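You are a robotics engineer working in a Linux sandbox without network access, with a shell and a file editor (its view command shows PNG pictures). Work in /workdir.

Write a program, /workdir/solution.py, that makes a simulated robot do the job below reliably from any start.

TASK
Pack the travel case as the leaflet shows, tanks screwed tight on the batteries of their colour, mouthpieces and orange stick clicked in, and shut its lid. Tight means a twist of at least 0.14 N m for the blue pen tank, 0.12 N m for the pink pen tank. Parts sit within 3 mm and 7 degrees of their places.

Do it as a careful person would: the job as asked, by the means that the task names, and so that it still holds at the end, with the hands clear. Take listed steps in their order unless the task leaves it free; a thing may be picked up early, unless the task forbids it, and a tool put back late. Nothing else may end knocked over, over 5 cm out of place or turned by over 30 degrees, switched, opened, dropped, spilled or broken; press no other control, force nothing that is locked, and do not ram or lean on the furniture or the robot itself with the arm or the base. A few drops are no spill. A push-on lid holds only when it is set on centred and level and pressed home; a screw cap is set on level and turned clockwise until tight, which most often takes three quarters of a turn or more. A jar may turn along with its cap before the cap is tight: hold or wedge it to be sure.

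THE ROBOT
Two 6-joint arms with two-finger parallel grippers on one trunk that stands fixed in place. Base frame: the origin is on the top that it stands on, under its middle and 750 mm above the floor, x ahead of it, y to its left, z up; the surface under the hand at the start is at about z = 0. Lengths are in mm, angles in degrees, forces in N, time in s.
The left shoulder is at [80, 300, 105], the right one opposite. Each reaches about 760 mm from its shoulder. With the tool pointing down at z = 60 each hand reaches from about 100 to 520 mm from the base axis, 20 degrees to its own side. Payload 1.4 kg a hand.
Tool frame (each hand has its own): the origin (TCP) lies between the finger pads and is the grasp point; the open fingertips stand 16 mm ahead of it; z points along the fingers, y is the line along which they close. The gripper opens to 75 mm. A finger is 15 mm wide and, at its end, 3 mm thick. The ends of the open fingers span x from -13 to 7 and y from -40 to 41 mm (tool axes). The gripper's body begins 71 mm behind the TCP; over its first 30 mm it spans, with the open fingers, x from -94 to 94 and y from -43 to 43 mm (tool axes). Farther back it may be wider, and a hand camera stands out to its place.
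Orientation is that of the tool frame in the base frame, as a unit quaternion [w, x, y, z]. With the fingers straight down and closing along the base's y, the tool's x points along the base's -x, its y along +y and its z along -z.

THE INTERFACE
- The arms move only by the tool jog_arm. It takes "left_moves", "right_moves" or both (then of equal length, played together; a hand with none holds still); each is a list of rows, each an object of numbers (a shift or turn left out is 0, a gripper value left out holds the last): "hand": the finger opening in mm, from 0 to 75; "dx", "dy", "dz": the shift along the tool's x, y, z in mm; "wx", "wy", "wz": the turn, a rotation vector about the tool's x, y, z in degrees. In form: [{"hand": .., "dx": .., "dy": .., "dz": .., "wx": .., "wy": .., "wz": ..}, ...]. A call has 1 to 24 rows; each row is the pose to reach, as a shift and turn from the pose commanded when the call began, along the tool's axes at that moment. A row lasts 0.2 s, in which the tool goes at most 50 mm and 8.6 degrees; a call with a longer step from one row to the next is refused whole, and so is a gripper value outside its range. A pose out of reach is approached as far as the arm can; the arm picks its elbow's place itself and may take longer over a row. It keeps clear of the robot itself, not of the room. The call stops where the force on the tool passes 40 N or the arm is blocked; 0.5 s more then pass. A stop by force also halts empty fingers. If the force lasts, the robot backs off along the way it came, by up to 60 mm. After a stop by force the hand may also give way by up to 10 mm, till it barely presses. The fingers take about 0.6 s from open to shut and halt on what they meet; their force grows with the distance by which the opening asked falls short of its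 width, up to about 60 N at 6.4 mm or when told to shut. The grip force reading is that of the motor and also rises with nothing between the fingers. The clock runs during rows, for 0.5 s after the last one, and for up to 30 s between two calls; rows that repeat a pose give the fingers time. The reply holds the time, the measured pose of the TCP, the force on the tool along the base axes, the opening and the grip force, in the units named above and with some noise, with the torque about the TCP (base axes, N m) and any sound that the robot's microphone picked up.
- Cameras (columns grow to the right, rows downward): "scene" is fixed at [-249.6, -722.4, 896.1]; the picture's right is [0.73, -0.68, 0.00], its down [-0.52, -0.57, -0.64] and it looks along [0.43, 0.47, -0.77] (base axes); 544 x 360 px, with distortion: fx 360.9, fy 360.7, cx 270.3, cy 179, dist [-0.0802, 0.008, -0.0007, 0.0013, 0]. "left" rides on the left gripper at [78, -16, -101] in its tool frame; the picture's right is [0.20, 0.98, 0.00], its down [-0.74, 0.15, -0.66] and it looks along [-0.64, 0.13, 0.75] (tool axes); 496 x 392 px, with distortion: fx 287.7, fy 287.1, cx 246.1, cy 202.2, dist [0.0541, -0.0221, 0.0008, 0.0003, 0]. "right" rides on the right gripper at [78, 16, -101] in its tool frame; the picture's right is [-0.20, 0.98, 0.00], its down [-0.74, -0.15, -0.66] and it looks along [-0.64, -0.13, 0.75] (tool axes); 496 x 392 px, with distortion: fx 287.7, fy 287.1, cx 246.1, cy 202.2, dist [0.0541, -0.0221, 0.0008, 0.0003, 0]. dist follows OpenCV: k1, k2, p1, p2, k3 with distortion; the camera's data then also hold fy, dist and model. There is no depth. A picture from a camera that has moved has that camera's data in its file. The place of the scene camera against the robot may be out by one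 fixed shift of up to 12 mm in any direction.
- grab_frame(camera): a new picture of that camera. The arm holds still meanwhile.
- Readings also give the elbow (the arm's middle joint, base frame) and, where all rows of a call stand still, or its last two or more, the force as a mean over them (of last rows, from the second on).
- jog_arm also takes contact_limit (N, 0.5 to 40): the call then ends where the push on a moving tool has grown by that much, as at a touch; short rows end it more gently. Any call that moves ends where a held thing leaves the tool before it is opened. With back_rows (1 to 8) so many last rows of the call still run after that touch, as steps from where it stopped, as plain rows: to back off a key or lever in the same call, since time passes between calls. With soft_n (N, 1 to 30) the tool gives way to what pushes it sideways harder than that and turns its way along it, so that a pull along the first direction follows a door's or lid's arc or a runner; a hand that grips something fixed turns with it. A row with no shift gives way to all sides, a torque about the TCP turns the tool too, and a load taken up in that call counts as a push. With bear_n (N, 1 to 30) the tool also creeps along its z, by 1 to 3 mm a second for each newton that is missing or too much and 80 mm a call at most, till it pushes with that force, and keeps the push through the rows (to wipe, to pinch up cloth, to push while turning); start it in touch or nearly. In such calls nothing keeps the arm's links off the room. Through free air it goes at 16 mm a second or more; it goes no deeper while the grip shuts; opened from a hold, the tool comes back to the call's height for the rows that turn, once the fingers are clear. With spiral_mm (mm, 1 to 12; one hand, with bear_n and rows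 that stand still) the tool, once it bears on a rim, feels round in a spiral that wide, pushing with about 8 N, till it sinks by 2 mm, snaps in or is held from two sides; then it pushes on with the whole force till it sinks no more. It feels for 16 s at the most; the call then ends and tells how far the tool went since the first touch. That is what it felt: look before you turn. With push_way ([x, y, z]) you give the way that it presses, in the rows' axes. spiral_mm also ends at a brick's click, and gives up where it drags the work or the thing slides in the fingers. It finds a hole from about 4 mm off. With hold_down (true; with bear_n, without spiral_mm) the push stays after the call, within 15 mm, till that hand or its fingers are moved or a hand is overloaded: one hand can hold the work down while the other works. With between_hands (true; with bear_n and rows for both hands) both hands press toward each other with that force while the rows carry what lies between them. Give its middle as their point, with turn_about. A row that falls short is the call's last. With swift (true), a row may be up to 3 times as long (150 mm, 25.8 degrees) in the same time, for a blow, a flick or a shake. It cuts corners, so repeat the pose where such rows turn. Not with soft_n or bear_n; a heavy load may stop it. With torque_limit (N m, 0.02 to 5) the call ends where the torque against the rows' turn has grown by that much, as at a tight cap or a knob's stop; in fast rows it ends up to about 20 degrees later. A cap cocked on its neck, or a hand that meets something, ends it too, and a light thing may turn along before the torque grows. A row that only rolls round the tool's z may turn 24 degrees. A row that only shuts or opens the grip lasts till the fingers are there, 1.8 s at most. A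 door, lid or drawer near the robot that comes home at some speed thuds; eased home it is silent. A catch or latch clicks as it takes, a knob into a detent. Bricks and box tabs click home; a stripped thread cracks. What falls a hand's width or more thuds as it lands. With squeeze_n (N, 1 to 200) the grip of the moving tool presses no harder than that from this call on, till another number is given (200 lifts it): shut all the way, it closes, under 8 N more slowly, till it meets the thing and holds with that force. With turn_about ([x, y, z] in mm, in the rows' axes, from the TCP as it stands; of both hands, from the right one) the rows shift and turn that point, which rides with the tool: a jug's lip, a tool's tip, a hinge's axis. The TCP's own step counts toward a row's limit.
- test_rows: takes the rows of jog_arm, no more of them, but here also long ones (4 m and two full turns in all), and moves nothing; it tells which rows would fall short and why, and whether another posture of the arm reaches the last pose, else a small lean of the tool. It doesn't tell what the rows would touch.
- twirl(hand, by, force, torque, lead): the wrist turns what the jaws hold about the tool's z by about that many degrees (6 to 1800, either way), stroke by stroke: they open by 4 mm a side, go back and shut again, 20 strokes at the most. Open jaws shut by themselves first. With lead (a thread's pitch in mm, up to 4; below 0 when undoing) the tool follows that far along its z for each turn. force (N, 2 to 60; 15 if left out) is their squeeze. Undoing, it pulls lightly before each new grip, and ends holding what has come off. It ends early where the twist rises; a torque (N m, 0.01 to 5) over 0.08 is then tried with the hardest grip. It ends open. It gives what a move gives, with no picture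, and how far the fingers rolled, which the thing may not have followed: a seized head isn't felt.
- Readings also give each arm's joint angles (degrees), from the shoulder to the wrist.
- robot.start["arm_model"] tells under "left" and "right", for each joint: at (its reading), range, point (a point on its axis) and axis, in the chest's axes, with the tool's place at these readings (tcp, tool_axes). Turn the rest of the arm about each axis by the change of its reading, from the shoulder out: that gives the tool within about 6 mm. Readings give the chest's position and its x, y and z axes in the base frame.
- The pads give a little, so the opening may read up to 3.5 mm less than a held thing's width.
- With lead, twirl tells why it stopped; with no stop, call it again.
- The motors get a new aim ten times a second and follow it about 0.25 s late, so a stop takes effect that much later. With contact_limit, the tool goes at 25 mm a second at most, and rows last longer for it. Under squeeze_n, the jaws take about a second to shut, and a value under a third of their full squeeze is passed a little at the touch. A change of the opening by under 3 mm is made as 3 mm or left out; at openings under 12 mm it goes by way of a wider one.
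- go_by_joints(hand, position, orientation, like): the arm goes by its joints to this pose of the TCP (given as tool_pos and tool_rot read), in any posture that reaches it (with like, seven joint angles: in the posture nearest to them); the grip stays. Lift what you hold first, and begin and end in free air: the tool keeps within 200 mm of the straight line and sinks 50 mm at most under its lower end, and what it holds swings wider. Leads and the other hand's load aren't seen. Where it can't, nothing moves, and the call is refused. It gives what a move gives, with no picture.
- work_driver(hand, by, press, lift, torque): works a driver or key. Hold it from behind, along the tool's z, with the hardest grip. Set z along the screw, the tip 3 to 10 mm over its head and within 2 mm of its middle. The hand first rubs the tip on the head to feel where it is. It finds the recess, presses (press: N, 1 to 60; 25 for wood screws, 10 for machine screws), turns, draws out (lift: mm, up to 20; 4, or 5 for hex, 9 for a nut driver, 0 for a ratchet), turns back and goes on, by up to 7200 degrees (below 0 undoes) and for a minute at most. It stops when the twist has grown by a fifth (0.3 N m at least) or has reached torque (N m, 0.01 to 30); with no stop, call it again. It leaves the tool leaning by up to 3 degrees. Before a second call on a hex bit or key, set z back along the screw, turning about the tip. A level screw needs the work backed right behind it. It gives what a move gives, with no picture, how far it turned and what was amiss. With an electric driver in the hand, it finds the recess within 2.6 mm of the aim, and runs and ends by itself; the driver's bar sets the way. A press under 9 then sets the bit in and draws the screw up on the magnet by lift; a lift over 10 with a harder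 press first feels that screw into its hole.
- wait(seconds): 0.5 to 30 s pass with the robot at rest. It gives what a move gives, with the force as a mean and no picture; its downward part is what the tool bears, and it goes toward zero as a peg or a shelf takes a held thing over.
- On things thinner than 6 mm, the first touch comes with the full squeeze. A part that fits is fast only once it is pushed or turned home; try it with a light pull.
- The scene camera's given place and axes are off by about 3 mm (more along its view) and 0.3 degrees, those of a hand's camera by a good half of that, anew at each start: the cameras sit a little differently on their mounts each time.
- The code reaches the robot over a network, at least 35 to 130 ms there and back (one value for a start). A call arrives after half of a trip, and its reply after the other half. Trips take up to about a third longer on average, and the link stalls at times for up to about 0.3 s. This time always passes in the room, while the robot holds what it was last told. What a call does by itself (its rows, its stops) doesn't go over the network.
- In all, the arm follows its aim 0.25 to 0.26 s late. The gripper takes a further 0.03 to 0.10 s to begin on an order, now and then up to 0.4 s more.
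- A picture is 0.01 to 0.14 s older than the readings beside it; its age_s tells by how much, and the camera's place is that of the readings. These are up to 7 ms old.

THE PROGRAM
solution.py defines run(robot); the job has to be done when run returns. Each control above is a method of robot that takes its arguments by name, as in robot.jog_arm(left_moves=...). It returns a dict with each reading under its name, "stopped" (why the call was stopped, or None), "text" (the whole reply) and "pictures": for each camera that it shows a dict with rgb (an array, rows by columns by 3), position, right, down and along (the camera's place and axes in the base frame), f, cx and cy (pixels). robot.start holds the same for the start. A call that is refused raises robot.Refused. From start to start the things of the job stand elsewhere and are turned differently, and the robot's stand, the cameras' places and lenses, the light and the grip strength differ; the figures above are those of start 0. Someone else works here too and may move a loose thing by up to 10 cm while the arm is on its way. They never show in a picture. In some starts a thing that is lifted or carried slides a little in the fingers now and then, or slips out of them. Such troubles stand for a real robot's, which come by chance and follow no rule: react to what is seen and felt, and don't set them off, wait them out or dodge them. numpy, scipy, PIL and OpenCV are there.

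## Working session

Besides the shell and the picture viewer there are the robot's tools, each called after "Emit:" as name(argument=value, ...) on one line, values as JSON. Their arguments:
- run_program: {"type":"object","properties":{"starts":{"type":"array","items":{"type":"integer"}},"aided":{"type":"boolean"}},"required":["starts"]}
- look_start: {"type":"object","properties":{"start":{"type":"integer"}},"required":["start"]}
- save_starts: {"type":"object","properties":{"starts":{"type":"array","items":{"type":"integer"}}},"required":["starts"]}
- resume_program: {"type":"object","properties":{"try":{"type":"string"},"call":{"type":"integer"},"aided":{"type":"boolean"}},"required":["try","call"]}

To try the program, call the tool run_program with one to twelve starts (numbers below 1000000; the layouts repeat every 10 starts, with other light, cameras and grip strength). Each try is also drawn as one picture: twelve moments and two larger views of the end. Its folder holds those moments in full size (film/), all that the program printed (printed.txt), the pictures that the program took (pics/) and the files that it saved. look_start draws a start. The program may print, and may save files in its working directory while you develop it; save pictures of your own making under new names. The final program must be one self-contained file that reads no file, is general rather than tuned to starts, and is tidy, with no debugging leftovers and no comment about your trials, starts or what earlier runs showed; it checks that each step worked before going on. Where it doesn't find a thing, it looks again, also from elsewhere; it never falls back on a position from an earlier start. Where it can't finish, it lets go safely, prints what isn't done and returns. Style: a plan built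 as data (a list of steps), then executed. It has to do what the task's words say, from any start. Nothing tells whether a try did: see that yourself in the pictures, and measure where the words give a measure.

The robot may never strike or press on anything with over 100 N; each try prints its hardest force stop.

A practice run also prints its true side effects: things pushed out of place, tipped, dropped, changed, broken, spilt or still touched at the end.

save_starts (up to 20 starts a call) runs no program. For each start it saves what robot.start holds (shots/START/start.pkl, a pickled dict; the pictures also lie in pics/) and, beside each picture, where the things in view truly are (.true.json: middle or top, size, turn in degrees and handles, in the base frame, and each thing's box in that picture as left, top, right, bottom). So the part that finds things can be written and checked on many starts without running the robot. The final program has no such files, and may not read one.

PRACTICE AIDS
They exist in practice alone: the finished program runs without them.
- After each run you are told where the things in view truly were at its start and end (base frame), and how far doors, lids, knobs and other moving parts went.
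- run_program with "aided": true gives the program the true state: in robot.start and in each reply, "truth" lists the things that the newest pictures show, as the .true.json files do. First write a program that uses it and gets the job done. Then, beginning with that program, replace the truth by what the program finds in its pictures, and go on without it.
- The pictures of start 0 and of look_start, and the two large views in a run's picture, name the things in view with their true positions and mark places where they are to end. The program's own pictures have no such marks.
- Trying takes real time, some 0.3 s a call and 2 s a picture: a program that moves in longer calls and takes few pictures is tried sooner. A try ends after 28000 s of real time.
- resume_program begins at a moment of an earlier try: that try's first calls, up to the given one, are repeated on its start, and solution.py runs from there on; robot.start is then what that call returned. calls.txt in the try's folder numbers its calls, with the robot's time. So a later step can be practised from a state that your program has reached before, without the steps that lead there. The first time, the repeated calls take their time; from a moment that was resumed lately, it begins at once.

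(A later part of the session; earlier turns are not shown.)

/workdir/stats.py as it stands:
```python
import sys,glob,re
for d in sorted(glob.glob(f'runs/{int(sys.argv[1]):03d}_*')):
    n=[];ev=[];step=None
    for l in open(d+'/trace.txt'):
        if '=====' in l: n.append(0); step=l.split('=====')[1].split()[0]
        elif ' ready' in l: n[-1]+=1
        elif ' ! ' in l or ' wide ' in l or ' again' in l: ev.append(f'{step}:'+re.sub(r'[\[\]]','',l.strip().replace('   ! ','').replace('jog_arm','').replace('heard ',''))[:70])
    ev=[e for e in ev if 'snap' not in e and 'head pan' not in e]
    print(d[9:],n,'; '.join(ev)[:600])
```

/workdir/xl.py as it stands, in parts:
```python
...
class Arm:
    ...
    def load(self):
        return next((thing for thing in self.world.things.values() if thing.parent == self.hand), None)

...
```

Emit:
run_program(starts=[73,74,75,76,77,78,79,80,81,82], aided=true)

```text
start 73: the program ran to its end; ended at 1315 s after 867 calls; force stops 0; side effects: none; picture: runs/035_start73/film.png
truly, at the start (base frame, mm): travel case middle [201.0, -232.0, 11.0], turned -89.0 degrees; blue pen battery middle [231.0, 102.0, 41.0], turned -100.0 degrees; pink pen battery middle [222.0, 52.0, 41.0], turned -100.0 degrees; white wall plug middle [199.0, -19.0, 27.0], turned 170.0 degrees; short car plug middle [164.0, -499.0, 21.0], turned 180.0 degrees; tobacco refill middle [262.0, -523.0, 27.0], turned -90.0 degrees; brass pen coil middle [214.0, -431.0, 18.0], turned -90.0 degrees; menthol refill middle [263.0, -431.0, 27.0], turned -90.0 degrees; brass pen coil middle [213.0, -477.0, 18.0], turned -90.0 degrees; vanilla refill middle [262.0, -477.0, 27.0], turned -90.0 degrees; brass pen coil middle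 [213.0, -523.0, 18.0], turned -90.0 degrees; cherry refill middle [262.0, -569.0, 27.0], turned -90.0 degrees; brass pen coil middle [213.0, -569.0, 18.0], turned -90.0 degrees; blue pen tank middle [176.0, 61.0, 31.0], turned -100.0 degrees; pink pen tank middle [185.0, 110.0, 31.0], turned -100.0 degrees; orange charging stick middle [125.0, -6.0, 29.0], turned 170.0 degrees
truly, at the end (base frame, mm): travel case middle [201.0, -232.0, 11.0], turned -89.0 degrees; white wall plug middle [218.0, -155.0, 23.0], turned -48.0 degrees; orange charging stick middle [218.0, -187.0, 23.0], turned 18.0 degrees; blue staff t-shirt middle [234.0, 350.0, 41.0], its own corners (two of the hem, then the upper outer ends) [[232.0, 481.0, 4.0], [257.0, 331.0, 2.0], [127.0, 446.0, 1.0], [298.0, 434.0, 1.0]], the middle of its top edge [208.0, 220.0, 7.0], 13% lying open; travel case lid middle [201.0, -232.0, 48.0], turned to -0.0 degrees (shut 0.0, open 112.0); refill holder middle [214.0, -500.0, 7.0], turned -90.0 degrees; travel case leaflet middle [451.0, 146.0, 133.0], turned -88.0 degrees; green towel middle [513.0, -532.0, 22.0], its own corners [[531.0, -416.0, 1.0], [486.0, -510.0, 1.0], [531.0, -682.0, 1.0], [633.0, -566.0, 1.0]], 22% lying open; pen parts holder middle [174.0, 41.0, 10.0], turned -100.0 degrees
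truly, parts that move: travel case lid turns from 0 (shut) to 112 (open) degrees: 112 at the start, -0 to 112 on the way, -0 at the end
The case is packed and shut.

start 74: the program ran to its end; ended at 1225 s after 810 calls; force stops 0; side effects: none; picture: runs/035_start74/film.png
truly, at the start (base frame, mm): travel case middle [219.0, -231.0, 11.0], turned -90.0 degrees; blue pen battery middle [219.0, 120.0, 41.0], turned -84.0 degrees; pink pen battery middle [225.0, 70.0, 41.0], turned -84.0 degrees; white wall plug middle [223.0, -5.0, 27.0], turned -174.0 degrees; short car plug middle [132.0, -475.0, 21.0], turned 174.0 degrees; tobacco refill middle [227.0, -509.0, 27.0], turned -96.0 degrees; brass pen coil middle [189.0, -412.0, 18.0], turned -96.0 degrees; menthol refill middle [237.0, -417.0, 27.0], turned -96.0 degrees; brass pen coil middle [184.0, -458.0, 18.0], turned -96.0 degrees; vanilla refill middle [232.0, -463.0, 27.0], turned -96.0 degrees; brass pen coil middle [179.0, -503.0, 18.0], turned -96.0 degrees; brass pen coil middle [174.0, -549.0, 18.0], turned -96.0 degrees; blue pen tank middle [178.0, 65.0, 31.0], turned -84.0 degrees; pink pen tank middle [172.0, 115.0, 31.0], turned -84.0 degrees; orange charging stick middle [148.0, -14.0, 29.0], turned -174.0 degrees; blue staff t-shirt middle [234.0, 350.0, 41.0], its own corners (two of the hem, then the upper outer ends) [[232.0, 481.0, 4.0], [257.0, 331.0, 2.0], [127.0, 446.0, 1.0], [298.0, 434.0, 1.0]], the middle of its top edge [208.0, 220.0, 7.0], 13% lying open
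truly, at the end (base frame, mm): travel case middle [219.0, -231.0, 11.0], turned -90.0 degrees; white wall plug middle [237.0, -154.0, 23.0], turned -49.0 degrees; orange charging stick middle [237.0, -186.0, 23.0], turned -30.0 degrees; blue staff t-shirt middle [234.0, 350.0, 41.0], its own corners (two of the hem, then the upper outer ends) [[232.0, 481.0, 4.0], [257.0, 331.0, 2.0], [127.0, 446.0, 1.0], [298.0, 434.0, 1.0]], the middle of its top edge [208.0, 220.0, 7.0], 13% lying open; travel case lid middle [219.0, -231.0, 48.0], turned to -0.0 degrees (shut 0.0, open 112.0); refill holder middle [182.0, -481.0, 7.0], turned -96.0 degrees; green towel middle [513.0, -532.0, 22.0], its own corners [[531.0, -416.0, 1.0], [486.0, -510.0, 1.0], [531.0, -682.0, 1.0], [633.0, -566.0, 1.0]], 22% lying open; travel case leaflet middle [512.0, 41.0, 133.0], turned -93.0 degrees; pen parts holder middle [182.0, 45.0, 10.0], turned -84.0 degrees
truly, parts that move: travel case lid turns from 0 (shut) to 112 (open) degrees: 112 at the start, -0 to 112 on the way, -0 at the end
The case is packed and shut.

start 75: the program ran to its end; ended at 979 s after 643 calls; force stops 0; side effects: none; picture: runs/035_start75/film.png
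truly, at the start (base frame, mm): travel case middle [216.0, -238.0, 11.0], turned -97.0 degrees; blue pen battery middle [201.0, 110.0, 41.0], turned -91.0 degrees; pink pen battery middle [200.0, 60.0, 41.0], turned -91.0 degrees; white wall plug middle [188.0, -15.0, 27.0], turned 179.0 degrees; short car plug middle [165.0, -485.0, 21.0], turned -178.0 degrees; tobacco refill middle [263.0, -506.0, 27.0], turned -88.0 degrees; brass pen coil middle [212.0, -415.0, 18.0], turned -88.0 degrees; menthol refill middle [261.0, -414.0, 27.0], turned -88.0 degrees; brass pen coil middle [213.0, -461.0, 18.0], turned -88.0 degrees; vanilla refill middle [262.0, -460.0, 27.0], turned -88.0 degrees; brass pen coil middle [214.0, -507.0, 18.0], turned -88.0 degrees; cherry refill middle [265.0, -552.0, 27.0], turned -88.0 degrees; brass pen coil middle [216.0, -553.0, 18.0], turned -88.0 degrees; blue pen tank middle [153.0, 61.0, 31.0], turned -91.0 degrees; black mouthpiece middle [106.0, 112.0, 24.0], turned -91.0 degrees; pink pen tank middle [154.0, 111.0, 31.0], turned -91.0 degrees
truly, at the end (base frame, mm): travel case middle [216.0, -238.0, 11.0], turned -97.0 degrees; blue pen battery middle [170.0, -170.0, 20.0], turned 173.0 degrees; pink pen battery middle [202.0, -172.0, 20.0], turned 173.0 degrees; white wall plug middle [369.0, 24.0, 11.0], turned 131.0 degrees; short car plug middle [230.0, -266.0, 22.0], turned 173.0 degrees; tobacco refill middle [263.0, -506.0, 27.0], turned -88.0 degrees; brass pen coil middle [212.0, -415.0, 18.0], turned -88.0 degrees; menthol refill middle [261.0, -414.0, 27.0], turned -88.0 degrees; brass pen coil middle [213.0, -461.0, 18.0], turned -88.0 degrees; vanilla refill middle [262.0, -460.0, 27.0], turned -88.0 degrees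; brass pen coil middle [214.0, -507.0, 18.0], turned -88.0 degrees; cherry refill middle [265.0, -552.0, 27.0], turned -88.0 degrees; brass pen coil middle [216.0, -553.0, 18.0], turned -88.0 degrees; blue pen tank middle [163.0, -225.0, 20.0], turned -7.0 degrees; black mouthpiece middle [159.0, -252.0, 20.0], turned 172.0 degrees; pink pen tank middle [195.0, -227.0, 20.0], turned -7.0 degrees
Trouble while trying to pack the wall plug: the right arm stopped in row 5 (right hand): the held thing left the tool; the commanded pose is now the measured one.
Trouble while trying to pack the wall plug: the wall plug has fallen.
Trouble while trying to pack the wall plug: the wall plug has fallen.
Trouble while trying to pack the wall plug: the wall plug has fallen.
Not done: pack the wall plug; pack coil 1; pack coil 2; pack coil 3; pack coil 4; pack the brown refill; pack the green refill; pack the yellow refill; pack the red refill; shut the lid.

start 76: the program ran to its end; ended at 1262 s after 813 calls; force stops 0; side effects: none; picture: runs/035_start76/film.png
truly, at the start (base frame, mm): travel case middle [211.0, -202.0, 11.0], turned -83.0 degrees; blue pen battery middle [215.0, 110.0, 41.0], turned -90.0 degrees; pink pen battery middle [215.0, 60.0, 41.0], turned -90.0 degrees; white wall plug middle [205.0, -15.0, 27.0], turned -180.0 degrees; short car plug middle [151.0, -475.0, 21.0], turned 170.0 degrees; tobacco refill middle [244.0, -515.0, 27.0], turned -100.0 degrees; brass pen coil middle [212.0, -416.0, 18.0], turned -100.0 degrees; menthol refill middle [260.0, -424.0, 27.0], turned -100.0 degrees; brass pen coil middle [204.0, -461.0, 18.0], turned -100.0 degrees; vanilla refill middle [252.0, -470.0, 27.0], turned -100.0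 degrees; brass pen coil middle [196.0, -507.0, 18.0], turned -100.0 degrees; cherry refill middle [236.0, -560.0, 27.0], turned -100.0 degrees; brass pen coil middle [188.0, -552.0, 18.0], turned -100.0 degrees; blue pen tank middle [168.0, 60.0, 31.0], turned -90.0 degrees; pink pen tank middle [168.0, 110.0, 31.0], turned -90.0 degrees; orange charging stick middle [130.0, -15.0, 29.0], turned 180.0 degrees
truly, at the end (base frame, mm): travel case middle [211.0, -202.0, 11.0], turned -83.0 degrees; white wall plug middle [220.0, -124.0, 23.0], turned -42.0 degrees; orange charging stick middle [224.0, -156.0, 23.0], turned -139.0 degrees; blue staff t-shirt middle [234.0, 350.0, 41.0], its own corners (two of the hem, then the upper outer ends) [[232.0, 481.0, 4.0], [257.0, 331.0, 2.0], [127.0, 446.0, 1.0], [298.0, 434.0, 1.0]], the middle of its top edge [208.0, 220.0, 7.0], 13% lying open; travel case lid middle [211.0, -203.0, 48.0], turned to -0.0 degrees (shut 0.0, open 112.0); refill holder middle [201.0, -484.0, 7.0], turned -100.0 degrees; travel case leaflet middle [480.0, 131.0, 133.0], turned -87.0 degrees; green towel middle [513.0, -532.0, 22.0], its own corners [[531.0, -416.0, 1.0], [486.0, -510.0, 1.0], [531.0, -682.0, 1.0], [633.0, -566.0, 1.0]], 22% lying open; pen parts holder middle [170.0, 40.0, 10.0], turned -90.0 degrees
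truly, parts that move: travel case lid turns from 0 (shut) to 112 (open) degrees: 112 at the start, -0 to 112 on the way, -0 at the end
The case is packed and shut.

start 77: the program ran to its end; ended at 1217 s after 846 calls; force stops 0; side effects: none; picture: runs/035_start77/film.png
truly, at the start (base frame, mm): travel case middle [201.0, -70.0, 11.0], turned 86.0 degrees; blue pen battery middle [182.0, -415.0, 41.0], turned 88.0 degrees; pink pen battery middle [184.0, -365.0, 41.0], turned 88.0 degrees; short car plug middle [272.0, 196.0, 21.0], turned 3.0 degrees; tobacco refill middle [173.0, 214.0, 27.0], turned 93.0 degrees; menthol refill middle [178.0, 122.0, 27.0], turned 93.0 degrees; vanilla refill middle [176.0, 168.0, 27.0], turned 93.0 degrees; cherry refill middle [171.0, 260.0, 27.0], turned 93.0 degrees; blue pen tank middle [231.0, -366.0, 31.0], turned 88.0 degrees; pink pen tank middle [229.0, -416.0, 31.0], turned 88.0 degrees; pen parts holder middle [230.0, -346.0, 10.0], turned 88.0 degrees; refill holder middle [222.0, 194.0, 7.0], turned 93.0 degrees; travel case lid middle [66.0, -61.0, 88.0], turned to 112.0 degrees (shut 0.0, open 112.0); blue staff t-shirt middle [166.0, -650.0, 41.0], its own corners (two of the hem, then the upper outer ends) [[168.0, -781.0, 4.0], [143.0, -631.0, 2.0], [273.0, -746.0, 1.0], [102.0, -734.0, 1.0]], the middle of its top edge [192.0, -520.0, 7.0], 13% lying open
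truly, at the end (base frame, mm): travel case middle [201.0, -70.0, 11.0], turned 86.0 degrees; pen parts holder middle [230.0, -346.0, 10.0], turned 88.0 degrees; refill holder middle [223.0, 194.0, 7.0], turned 93.0 degrees; travel case lid middle [201.0, -70.0, 48.0], turned to -0.0 degrees (shut 0.0, open 112.0); blue staff t-shirt middle [166.0, -650.0, 41.0], its own corners (two of the hem, then the upper outer ends) [[168.0, -781.0, 4.0], [143.0, -631.0, 2.0], [273.0, -746.0, 1.0], [102.0, -734.0, 1.0]], the middle of its top edge [192.0, -520.0, 7.0], 13% lying open; travel case leaflet middle [-139.0, -375.0, 133.0], turned 93.0 degrees
truly, parts that move: travel case lid turns from 0 (shut) to 112 (open) degrees: 112 at the start, -0 to 112 on the way, -0 at the end
The case is packed and shut.

start 78: the program ran to its end; ended at 1232 s after 783 calls; force stops 0; side effects: none; picture: runs/035_start78/film.png
truly, at the start (base frame, mm): travel case middle [216.0, -203.0, 11.0], turned -97.0 degrees; blue pen battery middle [212.0, 111.0, 41.0], turned -95.0 degrees; pink pen battery middle [208.0, 61.0, 41.0], turned -95.0 degrees; white wall plug middle [192.0, -13.0, 27.0], turned 175.0 degrees; short car plug middle [163.0, -484.0, 21.0], turned 179.0 degrees; tobacco refill middle [261.0, -508.0, 27.0], turned -91.0 degrees; brass pen coil middle [213.0, -416.0, 18.0], turned -91.0 degrees; menthol refill middle [262.0, -416.0, 27.0], turned -91.0 degrees; brass pen coil middle [213.0, -462.0, 18.0], turned -91.0 degrees; vanilla refill middle [262.0, -462.0, 27.0], turned -91.0 degrees; brass pen coil middle [212.0, -508.0, 18.0], turned -91.0 degrees; cherry refill middle [261.0, -554.0, 27.0], turned -91.0 degrees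; brass pen coil middle [212.0, -554.0, 18.0], turned -91.0 degrees; blue pen tank middle [161.0, 65.0, 31.0], turned -95.0 degrees; pink pen tank middle [165.0, 115.0, 31.0], turned -95.0 degrees; orange charging stick middle [117.0, -7.0, 29.0], turned 175.0 degrees
truly, at the end (base frame, mm): travel case middle [216.0, -203.0, 11.0], turned -97.0 degrees; white wall plug middle [244.0, -128.0, 23.0], turned -56.0 degrees; orange charging stick middle [240.0, -160.0, 23.0], turned 14.0 degrees; blue staff t-shirt middle [234.0, 350.0, 41.0], its own corners (two of the hem, then the upper outer ends) [[232.0, 481.0, 4.0], [257.0, 331.0, 2.0], [127.0, 446.0, 1.0], [298.0, 434.0, 1.0]], the middle of its top edge [208.0, 220.0, 7.0], 13% lying open; travel case lid middle [216.0, -202.0, 48.0], turned to -0.0 degrees (shut 0.0, open 112.0); refill holder middle [213.0, -485.0, 7.0], turned -91.0 degrees; travel case leaflet middle [498.0, 154.0, 133.0], turned -95.0 degrees; green towel middle [513.0, -532.0, 22.0], its own corners [[531.0, -416.0, 1.0], [486.0, -510.0, 1.0], [531.0, -682.0, 1.0], [633.0, -566.0, 1.0]], 22% lying open; pen parts holder middle [162.0, 45.0, 10.0], turned -95.0 degrees
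truly, parts that move: travel case lid turns from 0 (shut) to 112 (open) degrees: -0 at the start, -0 to -0 on the way, -0 at the end
The case is packed and shut.

start 79: the program ran to its end; ended at 1207 s after 816 calls; force stops 0; side effects: none; picture: runs/035_start79/film.png
truly, at the start (base frame, mm): travel case middle [212.0, -239.0, 11.0], turned -93.0 degrees; blue pen battery middle [217.0, 118.0, 41.0], turned -87.0 degrees; pink pen battery middle [220.0, 68.0, 41.0], turned -87.0 degrees; white wall plug middle [213.0, -8.0, 27.0], turned -177.0 degrees; short car plug middle [128.0, -509.0, 21.0], turned -172.0 degrees; tobacco refill middle [229.0, -519.0, 27.0], turned -82.0 degrees; brass pen coil middle [168.0, -434.0, 18.0], turned -82.0 degrees; menthol refill middle [216.0, -428.0, 27.0], turned -82.0 degrees; brass pen coil middle [174.0, -480.0, 18.0], turned -82.0 degrees; vanilla refill middle [222.0, -473.0, 27.0], turned -82.0 degrees; brass pen coil middle [180.0, -526.0, 18.0], turned -82.0 degrees; cherry refill middle [235.0, -565.0, 27.0], turned -82.0 degrees; brass pen coil middle [186.0, -571.0, 18.0], turned -82.0 degrees; blue pen tank middle [173.0, 65.0, 31.0], turned -87.0 degrees; black mouthpiece middle [122.0, 113.0, 24.0], turned -87.0 degrees; pink pen tank middle [170.0, 115.0, 31.0], turned -87.0 degrees
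truly, at the end (base frame, mm): travel case middle [212.0, -239.0, 11.0], turned -93.0 degrees; white wall plug middle [235.0, -163.0, 23.0], turned -51.0 degrees; orange charging stick middle [234.0, -195.0, 23.0], turned -9.0 degrees; blue staff t-shirt middle [234.0, 350.0, 41.0], its own corners (two of the hem, then the upper outer ends) [[232.0, 481.0, 4.0], [257.0, 331.0, 2.0], [127.0, 446.0, 1.0], [298.0, 434.0, 1.0]], the middle of its top edge [208.0, 220.0, 7.0], 13% lying open; travel case lid middle [212.0, -239.0, 48.0], turned to -0.0 degrees (shut 0.0, open 112.0); refill holder middle [178.0, -503.0, 7.0], turned -82.0 degrees; green towel middle [513.0, -532.0, 22.0], its own corners [[531.0, -416.0, 1.0], [486.0, -510.0, 1.0], [531.0, -682.0, 1.0], [633.0, -566.0, 1.0]], 22% lying open; travel case leaflet middle [465.0, 88.0, 133.0], turned -97.0 degrees; pen parts holder middle [176.0, 45.0, 10.0], turned -87.0 degrees
truly, parts that move: travel case lid turns from 0 (shut) to 112 (open) degrees: -0 at the start, -0 to -0 on the way, -0 at the end
The case is packed and shut.

start 80: the program ran to its end; ended at 1223 s after 839 calls; force stops 0; side effects: none; picture: runs/035_start80/film.png
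truly, at the start (base frame, mm): travel case middle [213.0, -240.0, 11.0], turned -87.0 degrees; blue pen battery middle [207.0, 108.0, 41.0], turned -92.0 degrees; pink pen battery middle [205.0, 58.0, 41.0], turned -92.0 degrees; white wall plug middle [192.0, -17.0, 27.0], turned 178.0 degrees; short car plug middle [132.0, -492.0, 21.0], turned -178.0 degrees; tobacco refill middle [231.0, -511.0, 27.0], turned -88.0 degrees; menthol refill middle [227.0, -420.0, 27.0], turned -88.0 degrees; brass pen coil middle [180.0, -467.0, 18.0], turned -88.0 degrees; vanilla refill middle [229.0, -465.0, 27.0], turned -88.0 degrees; brass pen coil middle [182.0, -513.0, 18.0], turned -88.0 degrees; cherry refill middle [233.0, -557.0, 27.0], turned -88.0 degrees; brass pen coil middle [184.0, -559.0, 18.0], turned -88.0 degrees; blue pen tank middle [158.0, 60.0, 31.0], turned -92.0 degrees; pink pen tank middle [160.0, 110.0, 31.0], turned -92.0 degrees; orange charging stick middle [117.0, -14.0, 29.0], turned 178.0 degrees; blue staff t-shirt middle [234.0, 350.0, 41.0], its own corners (two of the hem, then the upper outer ends) [[232.0, 481.0, 4.0], [257.0, 331.0, 2.0], [127.0, 446.0, 1.0], [298.0, 434.0, 1.0]], the middle of its top edge [208.0, 220.0, 7.0], 13% lying open
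truly, at the end (base frame, mm): travel case middle [213.0, -240.0, 11.0], turned -87.0 degrees; white wall plug middle [227.0, -162.0, 23.0], turned -46.0 degrees; orange charging stick middle [229.0, -194.0, 23.0], turned -3.0 degrees; blue staff t-shirt middle [234.0, 350.0, 41.0], its own corners (two of the hem, then the upper outer ends) [[232.0, 481.0, 4.0], [257.0, 331.0, 2.0], [127.0, 446.0, 1.0], [298.0, 434.0, 1.0]], the middle of its top edge [208.0, 220.0, 7.0], 13% lying open; travel case lid middle [213.0, -240.0, 48.0], turned to -0.0 degrees (shut 0.0, open 112.0); refill holder middle [182.0, -490.0, 7.0], turned -88.0 degrees; travel case leaflet middle [514.0, 103.0, 133.0], turned -94.0 degrees; green towel middle [513.0, -532.0, 22.0], its own corners [[531.0, -416.0, 1.0], [486.0, -510.0, 1.0], [531.0, -682.0, 1.0], [633.0, -566.0, 1.0]], 22% lying open; pen parts holder middle [159.0, 39.0, 10.0], turned -92.0 degrees
truly, parts that move: travel case lid turns from 0 (shut) to 112 (open) degrees: 112 at the start, -0 to 112 on the way, -0 at the end
The case is packed and shut.

start 81: the program ran to its end; ended at 1212 s after 814 calls; force stops 0; side effects: none; picture: runs/035_start81/film.png
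truly, at the start (base frame, mm): travel case middle [216.0, -208.0, 11.0], turned -93.0 degrees; blue pen battery middle [215.0, 110.0, 41.0], turned -90.0 degrees; pink pen battery middle [215.0, 60.0, 41.0], turned -90.0 degrees; white wall plug middle [205.0, -15.0, 27.0], turned -180.0 degrees; short car plug middle [119.0, -474.0, 21.0], turned 161.0 degrees; tobacco refill middle [204.0, -527.0, 27.0], turned -109.0 degrees; menthol refill middle [234.0, -440.0, 27.0], turned -109.0 degrees; vanilla refill middle [219.0, -484.0, 27.0], turned -109.0 degrees; cherry refill middle [189.0, -571.0, 27.0], turned -109.0 degrees; blue pen tank middle [168.0, 60.0, 31.0], turned -90.0 degrees; pink pen tank middle [168.0, 110.0, 31.0], turned -90.0 degrees; orange charging stick middle [130.0, -15.0, 29.0], turned 180.0 degrees; travel case lid middle [352.0, -214.0, 88.0], turned to 112.0 degrees (shut 0.0, open 112.0); blue staff t-shirt middle [234.0, 350.0, 41.0], its own corners (two of the hem, then the upper outer ends) [[232.0, 481.0, 4.0], [257.0, 331.0, 2.0], [127.0, 446.0, 1.0], [298.0, 434.0, 1.0]], the middle of its top edge [208.0, 220.0, 7.0], 13% lying open; green towel middle [513.0, -532.0, 22.0], its own corners [[531.0, -416.0, 1.0], [486.0, -510.0, 1.0], [531.0, -682.0, 1.0], [633.0, -566.0, 1.0]], 22% lying open; travel case leaflet middle [485.0, 68.0, 133.0], turned -78.0 degrees
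truly, at the end (base frame, mm): travel case middle [216.0, -208.0, 11.0], turned -93.0 degrees; white wall plug middle [238.0, -132.0, 23.0], turned -51.0 degrees; orange charging stick middle [236.0, -164.0, 23.0], turned 107.0 degrees; blue staff t-shirt middle [234.0, 350.0, 41.0], its own corners (two of the hem, then the upper outer ends) [[232.0, 481.0, 4.0], [257.0, 331.0, 2.0], [127.0, 446.0, 1.0], [298.0, 434.0, 1.0]], the middle of its top edge [208.0, 220.0, 7.0], 13% lying open; travel case lid middle [216.0, -208.0, 48.0], turned to -0.0 degrees (shut 0.0, open 112.0); refill holder middle [166.0, -490.0, 7.0], turned -109.0 degrees; travel case leaflet middle [485.0, 68.0, 133.0], turned -78.0 degrees; green towel middle [513.0, -532.0, 22.0], its own corners [[531.0, -416.0, 1.0], [486.0, -510.0, 1.0], [531.0, -682.0, 1.0], [633.0, -566.0, 1.0]], 22% lying open; pen parts holder middle [170.0, 40.0, 10.0], turned -90.0 degrees
truly, parts that move: travel case lid turns from 0 (shut) to 112 (open) degrees: 112 at the start, -0 to 112 on the way, -0 at the end
The case is packed and shut.

start 82: the program ran to its end; ended at 1130 s after 787 calls; force stops 0; side effects: none; picture: runs/035_start82/film.png
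truly, at the start (base frame, mm): travel case middle [195.0, 41.0, 11.0], turned 97.0 degrees; blue pen battery middle [181.0, -315.0, 41.0], turned 96.0 degrees; pink pen battery middle [176.0, -266.0, 41.0], turned 96.0 degrees; white wall plug middle [177.0, -190.0, 27.0], turned 6.0 degrees; short car plug middle [279.0, 288.0, 21.0], turned -5.0 degrees; tobacco refill middle [183.0, 319.0, 27.0], turned 85.0 degrees; brass pen coil middle [224.0, 223.0, 18.0], turned 85.0 degrees; menthol refill middle [176.0, 227.0, 27.0], turned 85.0 degrees; brass pen coil middle [228.0, 269.0, 18.0], turned 85.0 degrees; vanilla refill middle [179.0, 273.0, 27.0], turned 85.0 degrees; brass pen coil middle [232.0, 315.0, 18.0], turned 85.0 degrees; cherry refill middle [187.0, 365.0, 27.0], turned 85.0 degrees; brass pen coil middle [236.0, 361.0, 18.0], turned 85.0 degrees; blue pen tank middle [222.0, -260.0, 31.0], turned 96.0 degrees; black mouthpiece middle [276.0, -305.0, 24.0], turned 96.0 degrees; pink pen tank middle [228.0, -310.0, 31.0], turned 96.0 degrees
truly, at the end (base frame, mm): travel case middle [195.0, 41.0, 11.0], turned 97.0 degrees; refill holder middle [229.0, 292.0, 7.0], turned 85.0 degrees; pen parts holder middle [218.0, -241.0, 10.0], turned 96.0 degrees; blue staff t-shirt middle [166.0, -550.0, 41.0], its own corners (two of the hem, then the upper outer ends) [[168.0, -681.0, 4.0], [143.0, -531.0, 2.0], [273.0, -646.0, 1.0], [102.0, -634.0, 1.0]], the middle of its top edge [192.0, -420.0, 7.0], 13% lying open; travel case lid middle [196.0, 41.0, 48.0], turned to -0.0 degrees (shut 0.0, open 112.0)
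truly, parts that move: travel case lid turns from 0 (shut) to 112 (open) degrees: -0 at the start, -0 to -0 on the way, -0 at the end
The case is packed and shut.
```

```bash
cd /workdir && awk '/===== 13/,0' runs/035_start75/trace.txt | cut -c1-200 | head -40; python3 slides.py 35; python3 stats.py 35 | cut -c1-220
```

```text
526 ===== 13 pack the wall plug
528 sight pen parts holder 1.00 79 0.61 [154.28 41.59 269.15]
528 part wall plug 0.82 114 [-0.33 0.07 0.00 -0.02 -0.60 -0.14]
530 sight pen parts holder 0.96 74 1.22 [154.26 41.54 269.15]
530 part wall plug 0.85 116 [-0.27 -0.01 -0.00 -0.00 -0.90 -0.07]
536 grip wall plug 9.00
537 sight pen parts holder 0.97 83 0.81 [154.22 41.63 269.09]
539 load wall plug 0.93 84 [0.15 -0.09 -0.12 0.60 -0.38 0.47] [0.10 -0.78 75.94] [0.47 0.61 -57.29]
539 meet 81.85 30.06 64
541 load wall plug 0.95 86 [0.14 -0.13 0.03 0.34 -0.82 -0.24] [-0.42 -0.52 76.09] [0.91 0.34 -57.29]
545 offered 0.72 82 [0.84 0.60 -1.61 0.19 -0.30 -0.10]
547 offered 0.92 103 [-1.36 -1.38 0.91 0.83 1.00 -0.39]
549 offered 0.92 103 [-0.73 -0.07 0.20 1.12 0.84 -0.60]
553 grip wall plug 29.50
558 load wall plug 0.92 92 [-0.60 0.02 -0.70 -0.19 2.07 1.11] [-31.43 -0.56 18.92] [57.26 1.11 -1.79]
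559    ! jog_arm [[stopped stopped in row 5 (right hand): the held thing left the tool; the commanded pose is now the measured one] [heard thud]]
559 again the right arm stopped in row 5 (right hand): the held thing left the tool; the commanded pose is now the measured one
570 sight case 1.00 418 1.37 [217.29 -236.74 263.16]
572 sight case 0.93 430 1.26 [217.35 -236.70 263.18]
575 sight refill holder 0.89 423 1.39 [217.02 -482.95 272.04]
577 sight refill holder 0.78 405 0.87 [217.12 -483.06 272.06]
580 sight pen parts holder 1.00 200 1.38 [153.93 41.72 269.00]
580 placed wall plug 0.01 1 [-0.00 -0.04 -0.17 0.04 -0.01 0.01]
582 sight pen parts holder 1.00 110 1.46 [154.07 41.64 268.96]
582 placed wall plug 0.00 0 [-0.00 -0.07 -0.03 0.15 -0.00 0.00]
584 sight pen parts holder 1.00 234 1.70 [153.90 41.69 268.97]
584 placed wall plug 0.06 8 [-0.00 0.16 -0.59 0.57 0.03 0.01]
585 again the wall plug has fallen
595 sight case 1.00 372 1.27 [217.45 -236.84 263.13]
597 sight case 0.95 439 1.38 [217.49 -236.82 263.14]
600 sight refill holder 0.88 419 1.15 [216.96 -483.26 271.95]
602 sight refill holder 0.95 414 1.92 [217.00 -483.10 271.91]
605 sight pen parts holder 1.00 203 1.44 [153.70 41.81 268.95]
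605 placed wall plug 0.00 0 [0.00 0.00 0.00 0.00 0.00 0.00]
607 sight pen parts holder 1.00 116 1.88 [153.79 41.80 268.91]
607 placed wall plug 0.12 16 [0.10 -0.53 -0.01 1.66 -0.01 0.09]
609 sight pen parts holder 0.99 231 1.17 [153.73 41.82 268.94]
609 placed wall plug 0.08 11 [0.20 -0.17 -0.24 -0.26 -0.12 0.01]
610 again the wall plug has fallen
620 sight case 1.00 414 0.91 [217.47 -236.83 263.13]
35 80 76 ['blue battery@438:-8x1']
start73 [0, 1, 0, 1, 1, 0, 1, 1, 1, 1, 1, 1, 1, 1, 1, 1, 1, 1, 1, 2, 1, 1, 0] 22:855  thud
start74 [0, 1, 0, 1, 2, 0, 1, 1, 1, 1, 1, 1, 1, 1, 1, 1, 1, 1, 1, 1, 1, 1, 0] 22:798  thud
start75 [0, 1, 0, 2, 1, 0, 1, 1, 1, 1, 1, 1, 1, 0] 13:559  stopped stopped in row 5 (right hand): the held thing left the to; 13:559 again the right arm stopped in row 5 (right hand): the held thing ; 13:585 again the wa
start76 [0, 1, 0, 1, 1, 0, 1, 1, 1, 1, 1, 1, 1, 1, 1, 1, 1, 1, 1, 1, 1, 1, 0] 22:802  thud
start77 [0, 1, 0, 1, 1, 0, 3, 1, 1, 1, 1, 1, 2, 1, 1, 1, 1, 1, 1, 1, 1, 1, 0] 22:833  thud
start78 [0, 1, 0, 1, 1, 0, 1, 1, 1, 1, 1, 1, 1, 1, 1, 1, 1, 1, 1, 1, 1, 1, 0] 22:771  thud
start79 [0, 1, 0, 1, 1, 0, 1, 1, 1, 1, 1, 1, 1, 1, 1, 1, 1, 1, 1, 1, 1, 1, 0] 22:804  thud
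start80 [0, 1, 0, 1, 1, 0, 1, 1, 1, 1, 1, 1, 1, 1, 1, 1, 1, 1, 1, 1, 1, 1, 0] 22:825  thud
start81 [0, 1, 0, 1, 1, 0, 1, 1, 1, 1, 1, 1, 1, 1, 1, 1, 1, 2, 1, 1, 1, 1, 0] 22:802  thud
start82 [0, 1, 0, 1, 1, 0, 1, 1, 1, 1, 1, 1, 1, 1, 1, 1, 1, 1, 1, 2, 1, 1, 0] 22:776  thud
```

View /workdir/runs/035_start75/film.png

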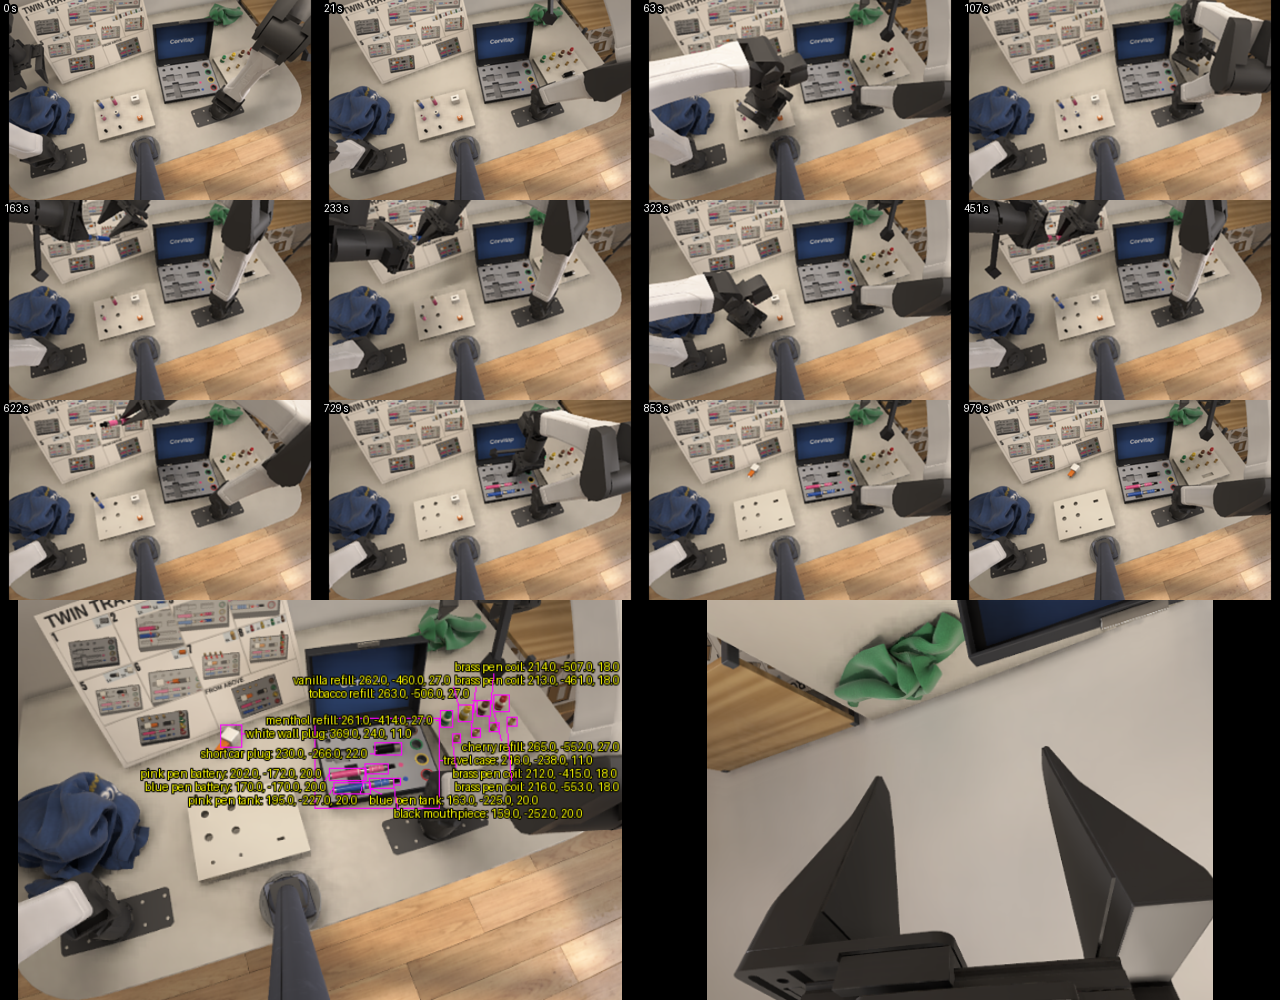

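```bash
cd /workdir && cat > t.py <<'EOF'
import pickle,numpy as np
st,log=pickle.load(open('runs/035_start75/log.pkl','rb'))
for i in range(549,562):
    n,k,r,_=log[i]
    if n=='jog_arm':
        h='right' if 'right_moves' in k else 'left'
        print(i+1,h,len(k[h+'_moves']),{a:b for a,b in k.items() if 'moves' not in a},k[h+'_moves'][0].get('hand'),'t',r['clock'],'R',r['right_tool_pos'],r['right_gripper_width'],r['right_finger_force'],r['right_force'],'Lw',r['left_gripper_width'],r['stopped'])
    else: print(i+1,n,k,[(t['name'],t.get('middle')) for t in r.get('truth',[]) if 'plug' in t['name'] and 'wall' in t['name']])
print(log[558][1]['right_moves'][:6])
print(log[558][2]['text'])
EOF
python3 t.py | cut -c1-600
```

```text
550 right 1 {} None t 806.5 R [290.6, -44.5, 304.3] 50.5 0.1 [-0.6, 1.8, 0.2] Lw 9.0 None
551 right 1 {} None t 807.2 R [290.2, -43.8, 304.3] 50.5 0.0 [-1.2, -1.1, 0.7] Lw 9.0 None
552 right 1 {'squeeze_n': 200} 0.0 t 808.2 R [290.1, -43.7, 304.3] 29.5 51.3 [0.6, -0.1, 0.4] Lw 9.0 None
553 right 1 {} None t 809.0 R [290.2, -43.8, 304.3] 29.5 51.2 [-0.1, -0.1, 1.0] Lw 9.0 None
554 left 1 {'squeeze_n': 200.0} 29.0 t 809.9 R [290.2, -43.8, 304.2] 29.5 51.3 [1.6, -0.5, 1.1] Lw 29.0 None
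555 left 1 {} None t 810.7 R [290.2, -43.8, 304.2] 29.5 51.0 [0.2, -0.7, 0.4] Lw 29.0 None
556 left 5 {} None t 812.2 R [290.2, -43.8, 304.1] 29.5 51.2 [-0.3, 0.5, -0.1] Lw 29.0 None
557 left 14 {} None t 815.6 R [290.2, -43.8, 303.9] 29.5 50.9 [-0.4, -0.7, -0.1] Lw 29.0 None
558 grab_frame {'camera': 'right'} [('white wall plug', None)]
559 right 24 {} None t 817.8 R [280.4, -47.9, 258.5] 0.0 37.7 [0.1, 0.1, -0.9] Lw 29.0 stopped in row 5 (right hand): the held thing left the tool; the commanded pose is now the measured one
560 left 1 {} None t 818.6 R [280.4, -47.9, 258.4] 0.0 37.4 [0.0, 0.1, -0.2] Lw 29.0 None
561 left 1 {} None t 819.3 R [280.4, -47.9, 258.4] 0.0 37.5 [-0.5, -0.3, 0.3] Lw 29.0 None
562 right 1 {} None t 820.1 R [280.4, -47.9, 258.4] 0.0 37.4 [0.4, 1.0, -0.1] Lw 29.0 None
[{'dx': -2.1696, 'dy': -4.3773, 'dz': 2.9979, 'wx': 0.6541, 'wy': -0.4759, 'wz': -2.153}, {'dx': -7.8244, 'dy': -15.5179, 'dz': 10.1106, 'wx': 2.3875, 'wy': -1.5556, 'wz': -7.57}, {'dx': -13.8082, 'dy': -26.8867, 'dz': 16.6443, 'wx': 4.2541, 'wy': -2.4696, 'wz': -13.0332}, {'dx': -20.1163, 'dy': -38.4133, 'dz': 22.5626, 'wx': 6.2454, 'wy': -3.2078, 'wz': -18.5386}, {'dx': -26.7393, 'dy': -50.0239, 'dz': 27.8367, 'wx': 8.3525, 'wy': -3.7599, 'wz': -24.0823}, {'dx': -33.663, 'dy': -61.6426, 'dz': 32.4458, 'wx': 10.5662, 'wy': -4.116, 'wz': -29.6598}]
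clock: 817.8
left_tool_pos: [271.3, 355.0, 292.5]
left_tool_rot: [0.35, -0.132, 0.927, 0.041]
left_force: [0.0, -0.7, 0.3]
left_wrist_torque: [0.02, 0.0, -0.04]
left_gripper_width: 29.0
left_finger_force: 0.1
left_joint angles: [-14.9, -27.1, 0.0, 90.9, 75.0, 90.0, 1.4]
left_elbow: [-37.3, 274.0, 339.8]
right_tool_pos: [280.4, -47.9, 258.5]
right_tool_rot: [0.005, 0.338, 0.855, 0.393]
right_force: [0.1, 0.1, -0.9]
right_wrist_torque: [-0.01, 0.04, -0.01]
right_gripper_width: 0.0
right_finger_force: 37.7
right_joint angles: [28.9, -16.1, 0.0, 106.0, 50.9, 63.1, 81.8]
right_elbow: [13.0, -326.0, 358.9]
right joints allow a turn about the tool's z of: [30.0, -210.0]
chest position: [-0.1, 0.1, 104.9]
chest axes: [[1.0, 0.0, 0.0], [0.0, 1.0, 0.0], [0.0, 0.0, 1.0]]
head pan, tilt: [-17.7, 65.4]
heard: thud
stopped in row 5 (right hand): the held thing left the tool; the commanded pose is now the measured one
```

```bash
cd /workdir && cat > final.py <<'EOF'
"""Build the final solution.py from src (no trace lines) and lint it."""
import ast,glob,re,sys,collections
text=''.join(open(p).read() for p in sorted(glob.glob('src/[a-w]_*.py')))
tree=ast.parse(text); lines=text.split('\n'); drop=set()
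for n in ast.walk(tree):
    if isinstance(n,ast.Expr) and isinstance(n.value,ast.Call) and getattr(n.value.func,'id','')=='trace': drop|=set(range(n.lineno-1,n.end_lineno))
text='\n'.join(l for i,l in enumerate(lines) if i not in drop); tree=ast.parse(text); assert 'trace' not in text
loads=collections.Counter(n.id for n in ast.walk(tree) if isinstance(n,ast.Name) and isinstance(n.ctx,ast.Load))
attrs=collections.Counter(n.attr for n in ast.walk(tree) if isinstance(n,ast.Attribute) and isinstance(n.ctx,ast.Load))
for n in ast.walk(tree):
    if isinstance(n,(ast.FunctionDef,ast.ClassDef)) and not n.name.startswith('__') and n.name!='run' and not loads[n.name] and not attrs[n.name]: print('unused def',n.name)
    if isinstance(n,ast.Attribute) and isinstance(n.ctx,ast.Store) and not attrs[n.attr]: print('unused attr',n.attr)
    if isinstance(n,ast.FunctionDef):
        L={m.id for m in ast.walk(n) if isinstance(m,ast.Name) and isinstance(m.ctx,ast.Load)}
        S={m.id for m in ast.walk(n) if isinstance(m,ast.Name) and isinstance(m.ctx,ast.Store)}|{a.arg for a in n.args.args}
        if S-L-{'_','self'}: print('unused in',n.name,S-L-{'_','self'})
for n in tree.body:
    names=[m.id for m in ast.walk(n) if isinstance(m,ast.Name) and isinstance(m.ctx,ast.Store)] if isinstance(n,ast.Assign) else [(a.asname or a.name) for a in n.names] if isinstance(n,(ast.Import,ast.ImportFrom)) else []
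    for a in names:
        if not loads[a]: print('unused global',a)
import builtins
defined={n.name for n in ast.walk(tree) if isinstance(n,(ast.FunctionDef,ast.ClassDef))}|{n.id for n in ast.walk(tree) if isinstance(n,ast.Name) and isinstance(n.ctx,ast.Store)}|{a.arg for n in ast.walk(tree) if isinstance(n,ast.arguments) for a in n.args+n.kwonlyargs+[x for x in (n.vararg,n.kwarg) if x]}|{(a.asname or a.name) for n in ast.walk(tree) if isinstance(n,(ast.Import,ast.ImportFrom)) for a in n.names}|{n.name for n in ast.walk(tree) if isinstance(n,ast.ExceptHandler)}|set(dir(builtins))
print('undefined',set(loads)-defined,'lines',text.count('\n'),'longest',max(map(len,text.split('\n'))))
open(sys.argv[1] if len(sys.argv)>1 else 'solution.py','w').write(text)
EOF
python3 final.py /tmp/final_try.py; cat src/a_kin.py | head -60; cat src/f_belief.py
```

```text
unused def rays
unused in outline {'eye'}
unused in tip_lid {'merit'}
undefined set() lines 2123 longest 140
import itertools
import math
from collections import namedtuple

import cv2
import numpy as np
from scipy.spatial import ConvexHull
from scipy.spatial.transform import Rotation

# ---------------------------------------------------------------- geometry

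X, Y, Z = np.eye(3)


def vec(*a):
    return np.array(a, float)


def unit(v):
    return np.asarray(v, float) / np.linalg.norm(v)


def turn(w):
    """Rotation matrix of a rotation vector in degrees."""
    return cv2.Rodrigues(np.radians(np.asarray(w, float)))[0]


def turn_of(R):
    """Rotation vector, in degrees, of a rotation matrix."""
    return np.degrees(Rotation.from_matrix(R).as_rotvec())


def frame(p=(0, 0, 0), R=None):
    T = np.eye(4)
    T[:3, 3] = p
    if R is not None:
        T[:3, :3] = R
    return T


def spin(axis, deg):
    """Turn about X, Y or Z; one for each angle, if there are many."""
    k, a = int(np.argmax(axis)), np.radians(deg)
    i, j = (k + 1) % 3, (k + 2) % 3
    T = np.zeros(np.shape(a) + (4, 4))
    T[..., k, k] = T[..., 3, 3] = 1
    T[..., i, i] = T[..., j, j] = np.cos(a)
    T[..., j, i], T[..., i, j] = np.sin(a), -np.sin(a)
    return T


def shift(x=0.0, y=0.0, z=0.0):
    return frame((x, y, z))


def inv(T):
    return frame(-T[:3, :3].T @ T[:3, 3], T[:3, :3].T)


def apply(T, pts):


# ---------------------------------------------------------------- where the hands and the bodies truly are

class Belief:
    """A Kalman filter over each arm's errors and the place (x, y, yaw) of each body on the table."""

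    OFFSET, SAG, PLAY, FOOT, CAMERA = (slice(6 * k, 6 * k + 6) for k in range(5))
    PLAY_SIGMA = vec(0.12, 0.08, 0.08, 0.12, 0.15, 0.25)
    ARM_SIGMA = np.r_[2.5, 2.0, 2.0, 3.5, 2.5, 2.5, 0.01, 0.15, 0.25, 0.7, 1.0, 0.01, PLAY_SIGMA,
                      1.5, 1.5, 1.5, 0.3, 0.3, 0.3, 1.5, 1.5, 2.2, 0.15, 0.15, 0.15]
    FIT_FLOOR = np.diag(np.square([0.08, 0.08, 0.08, 0.06, 0.06, 0.06]))

    def __init__(self, bodies):
        self.slots = {hand: np.arange(30) + 30 * k for k, hand in enumerate(SIDE)}
        self.slots.update({body: np.arange(3) + 60 + 3 * k for k, body in enumerate(bodies)})
        self.x = np.zeros(60 + 3 * len(bodies))
        self.P = np.diag(np.square(np.r_[self.ARM_SIGMA, self.ARM_SIGMA, np.ones(3 * len(bodies))]))

    def of(self, key, x=None):
        return (self.x if x is None else x)[self.slots[key]]

    def slack(self, hand, q, x=None):
        """True joint angles less those that are read."""
        e = self.of(hand, x)
        return e[self.OFFSET] + e[self.SAG] * weight_torques(hand, q) + e[self.PLAY]

    def links(self, hand, q, x=None):
        foot = twist(self.of(hand, x)[self.FOOT])
        return [foot @ T for T in links(hand, q + self.slack(hand, q, x))]

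    def tool(self, hand, q, x=None):
        return self.links(hand, q, x)[-1]

    def mount(self, hand, x=None):
        return MOUNT[hand] @ twist(self.of(hand, x)[self.CAMERA])

    def body(self, body, x=None):
        px, py, yaw = self.of(body, x)
        return shift(px, py) @ spin(Z, yaw)

    def joints(self, hand, T):
        """The joint readings at which the tool truly is at T, or None."""
        true = inverse(hand, inv(twist(self.of(hand)[self.FOOT])) @ T)
        return None if true is None else true - self.slack(hand, true - self.slack(hand, true))

    def put(self, body, place, mm, deg):
        k = self.slots[body]
        self.x[k], self.P[k, :], self.P[:, k] = place, 0, 0
        self.doubt(body, mm, deg)

    def doubt(self, body, mm, deg):
        k = self.slots[body]
        self.P[k, k] += np.square([mm, mm, deg])

    def stir(self, hand, travel):
        """A joint that moves takes up its play anew."""
        k, keep = self.slots[hand][self.PLAY], 0.3 + 0.65 * np.exp(-np.abs(travel) / 2)
        self.x[k] *= keep
        self.P[k, :] *= keep[:, None]
        self.P[:, k] *= keep
        self.P[k, k] += (1 - keep ** 2) * self.PLAY_SIGMA ** 2

    def expect(self, model, keys, floor=FIT_FLOOR, x=None):
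        """The pose that model(x) gives, its slopes, and its covariance."""
        x = self.x if x is None else x
        pose, H = model(x), np.zeros((6, len(x)))
        for k in np.concatenate([self.slots[key] for key in keys]):
            H[:, k] = twist_of(inv(pose) @ model(x + 0.01 * np.eye(len(x))[k])) / 0.01
        return pose, H, H @ self.P @ H.T + floor

    def learn(self, model, keys, fit, floor=FIT_FLOOR):
        """Take in a fit that was made with what expect gave as its prior."""
        x = self.x
        for _ in range(3):
            pose, H, S = self.expect(model, keys, floor, x)
            gain = self.P @ H.T @ np.linalg.inv(S)
            miss = twist_of(inv(pose) @ fit.pose)
            x = self.x + gain @ (miss + H @ (x - self.x))
            if np.abs(miss).max() < 1:
                break
        P = self.P - gain @ (S - np.linalg.inv(np.linalg.inv(S) + fit.info)) @ gain.T
        self.x, self.P = x, (P + P.T) / 2
```

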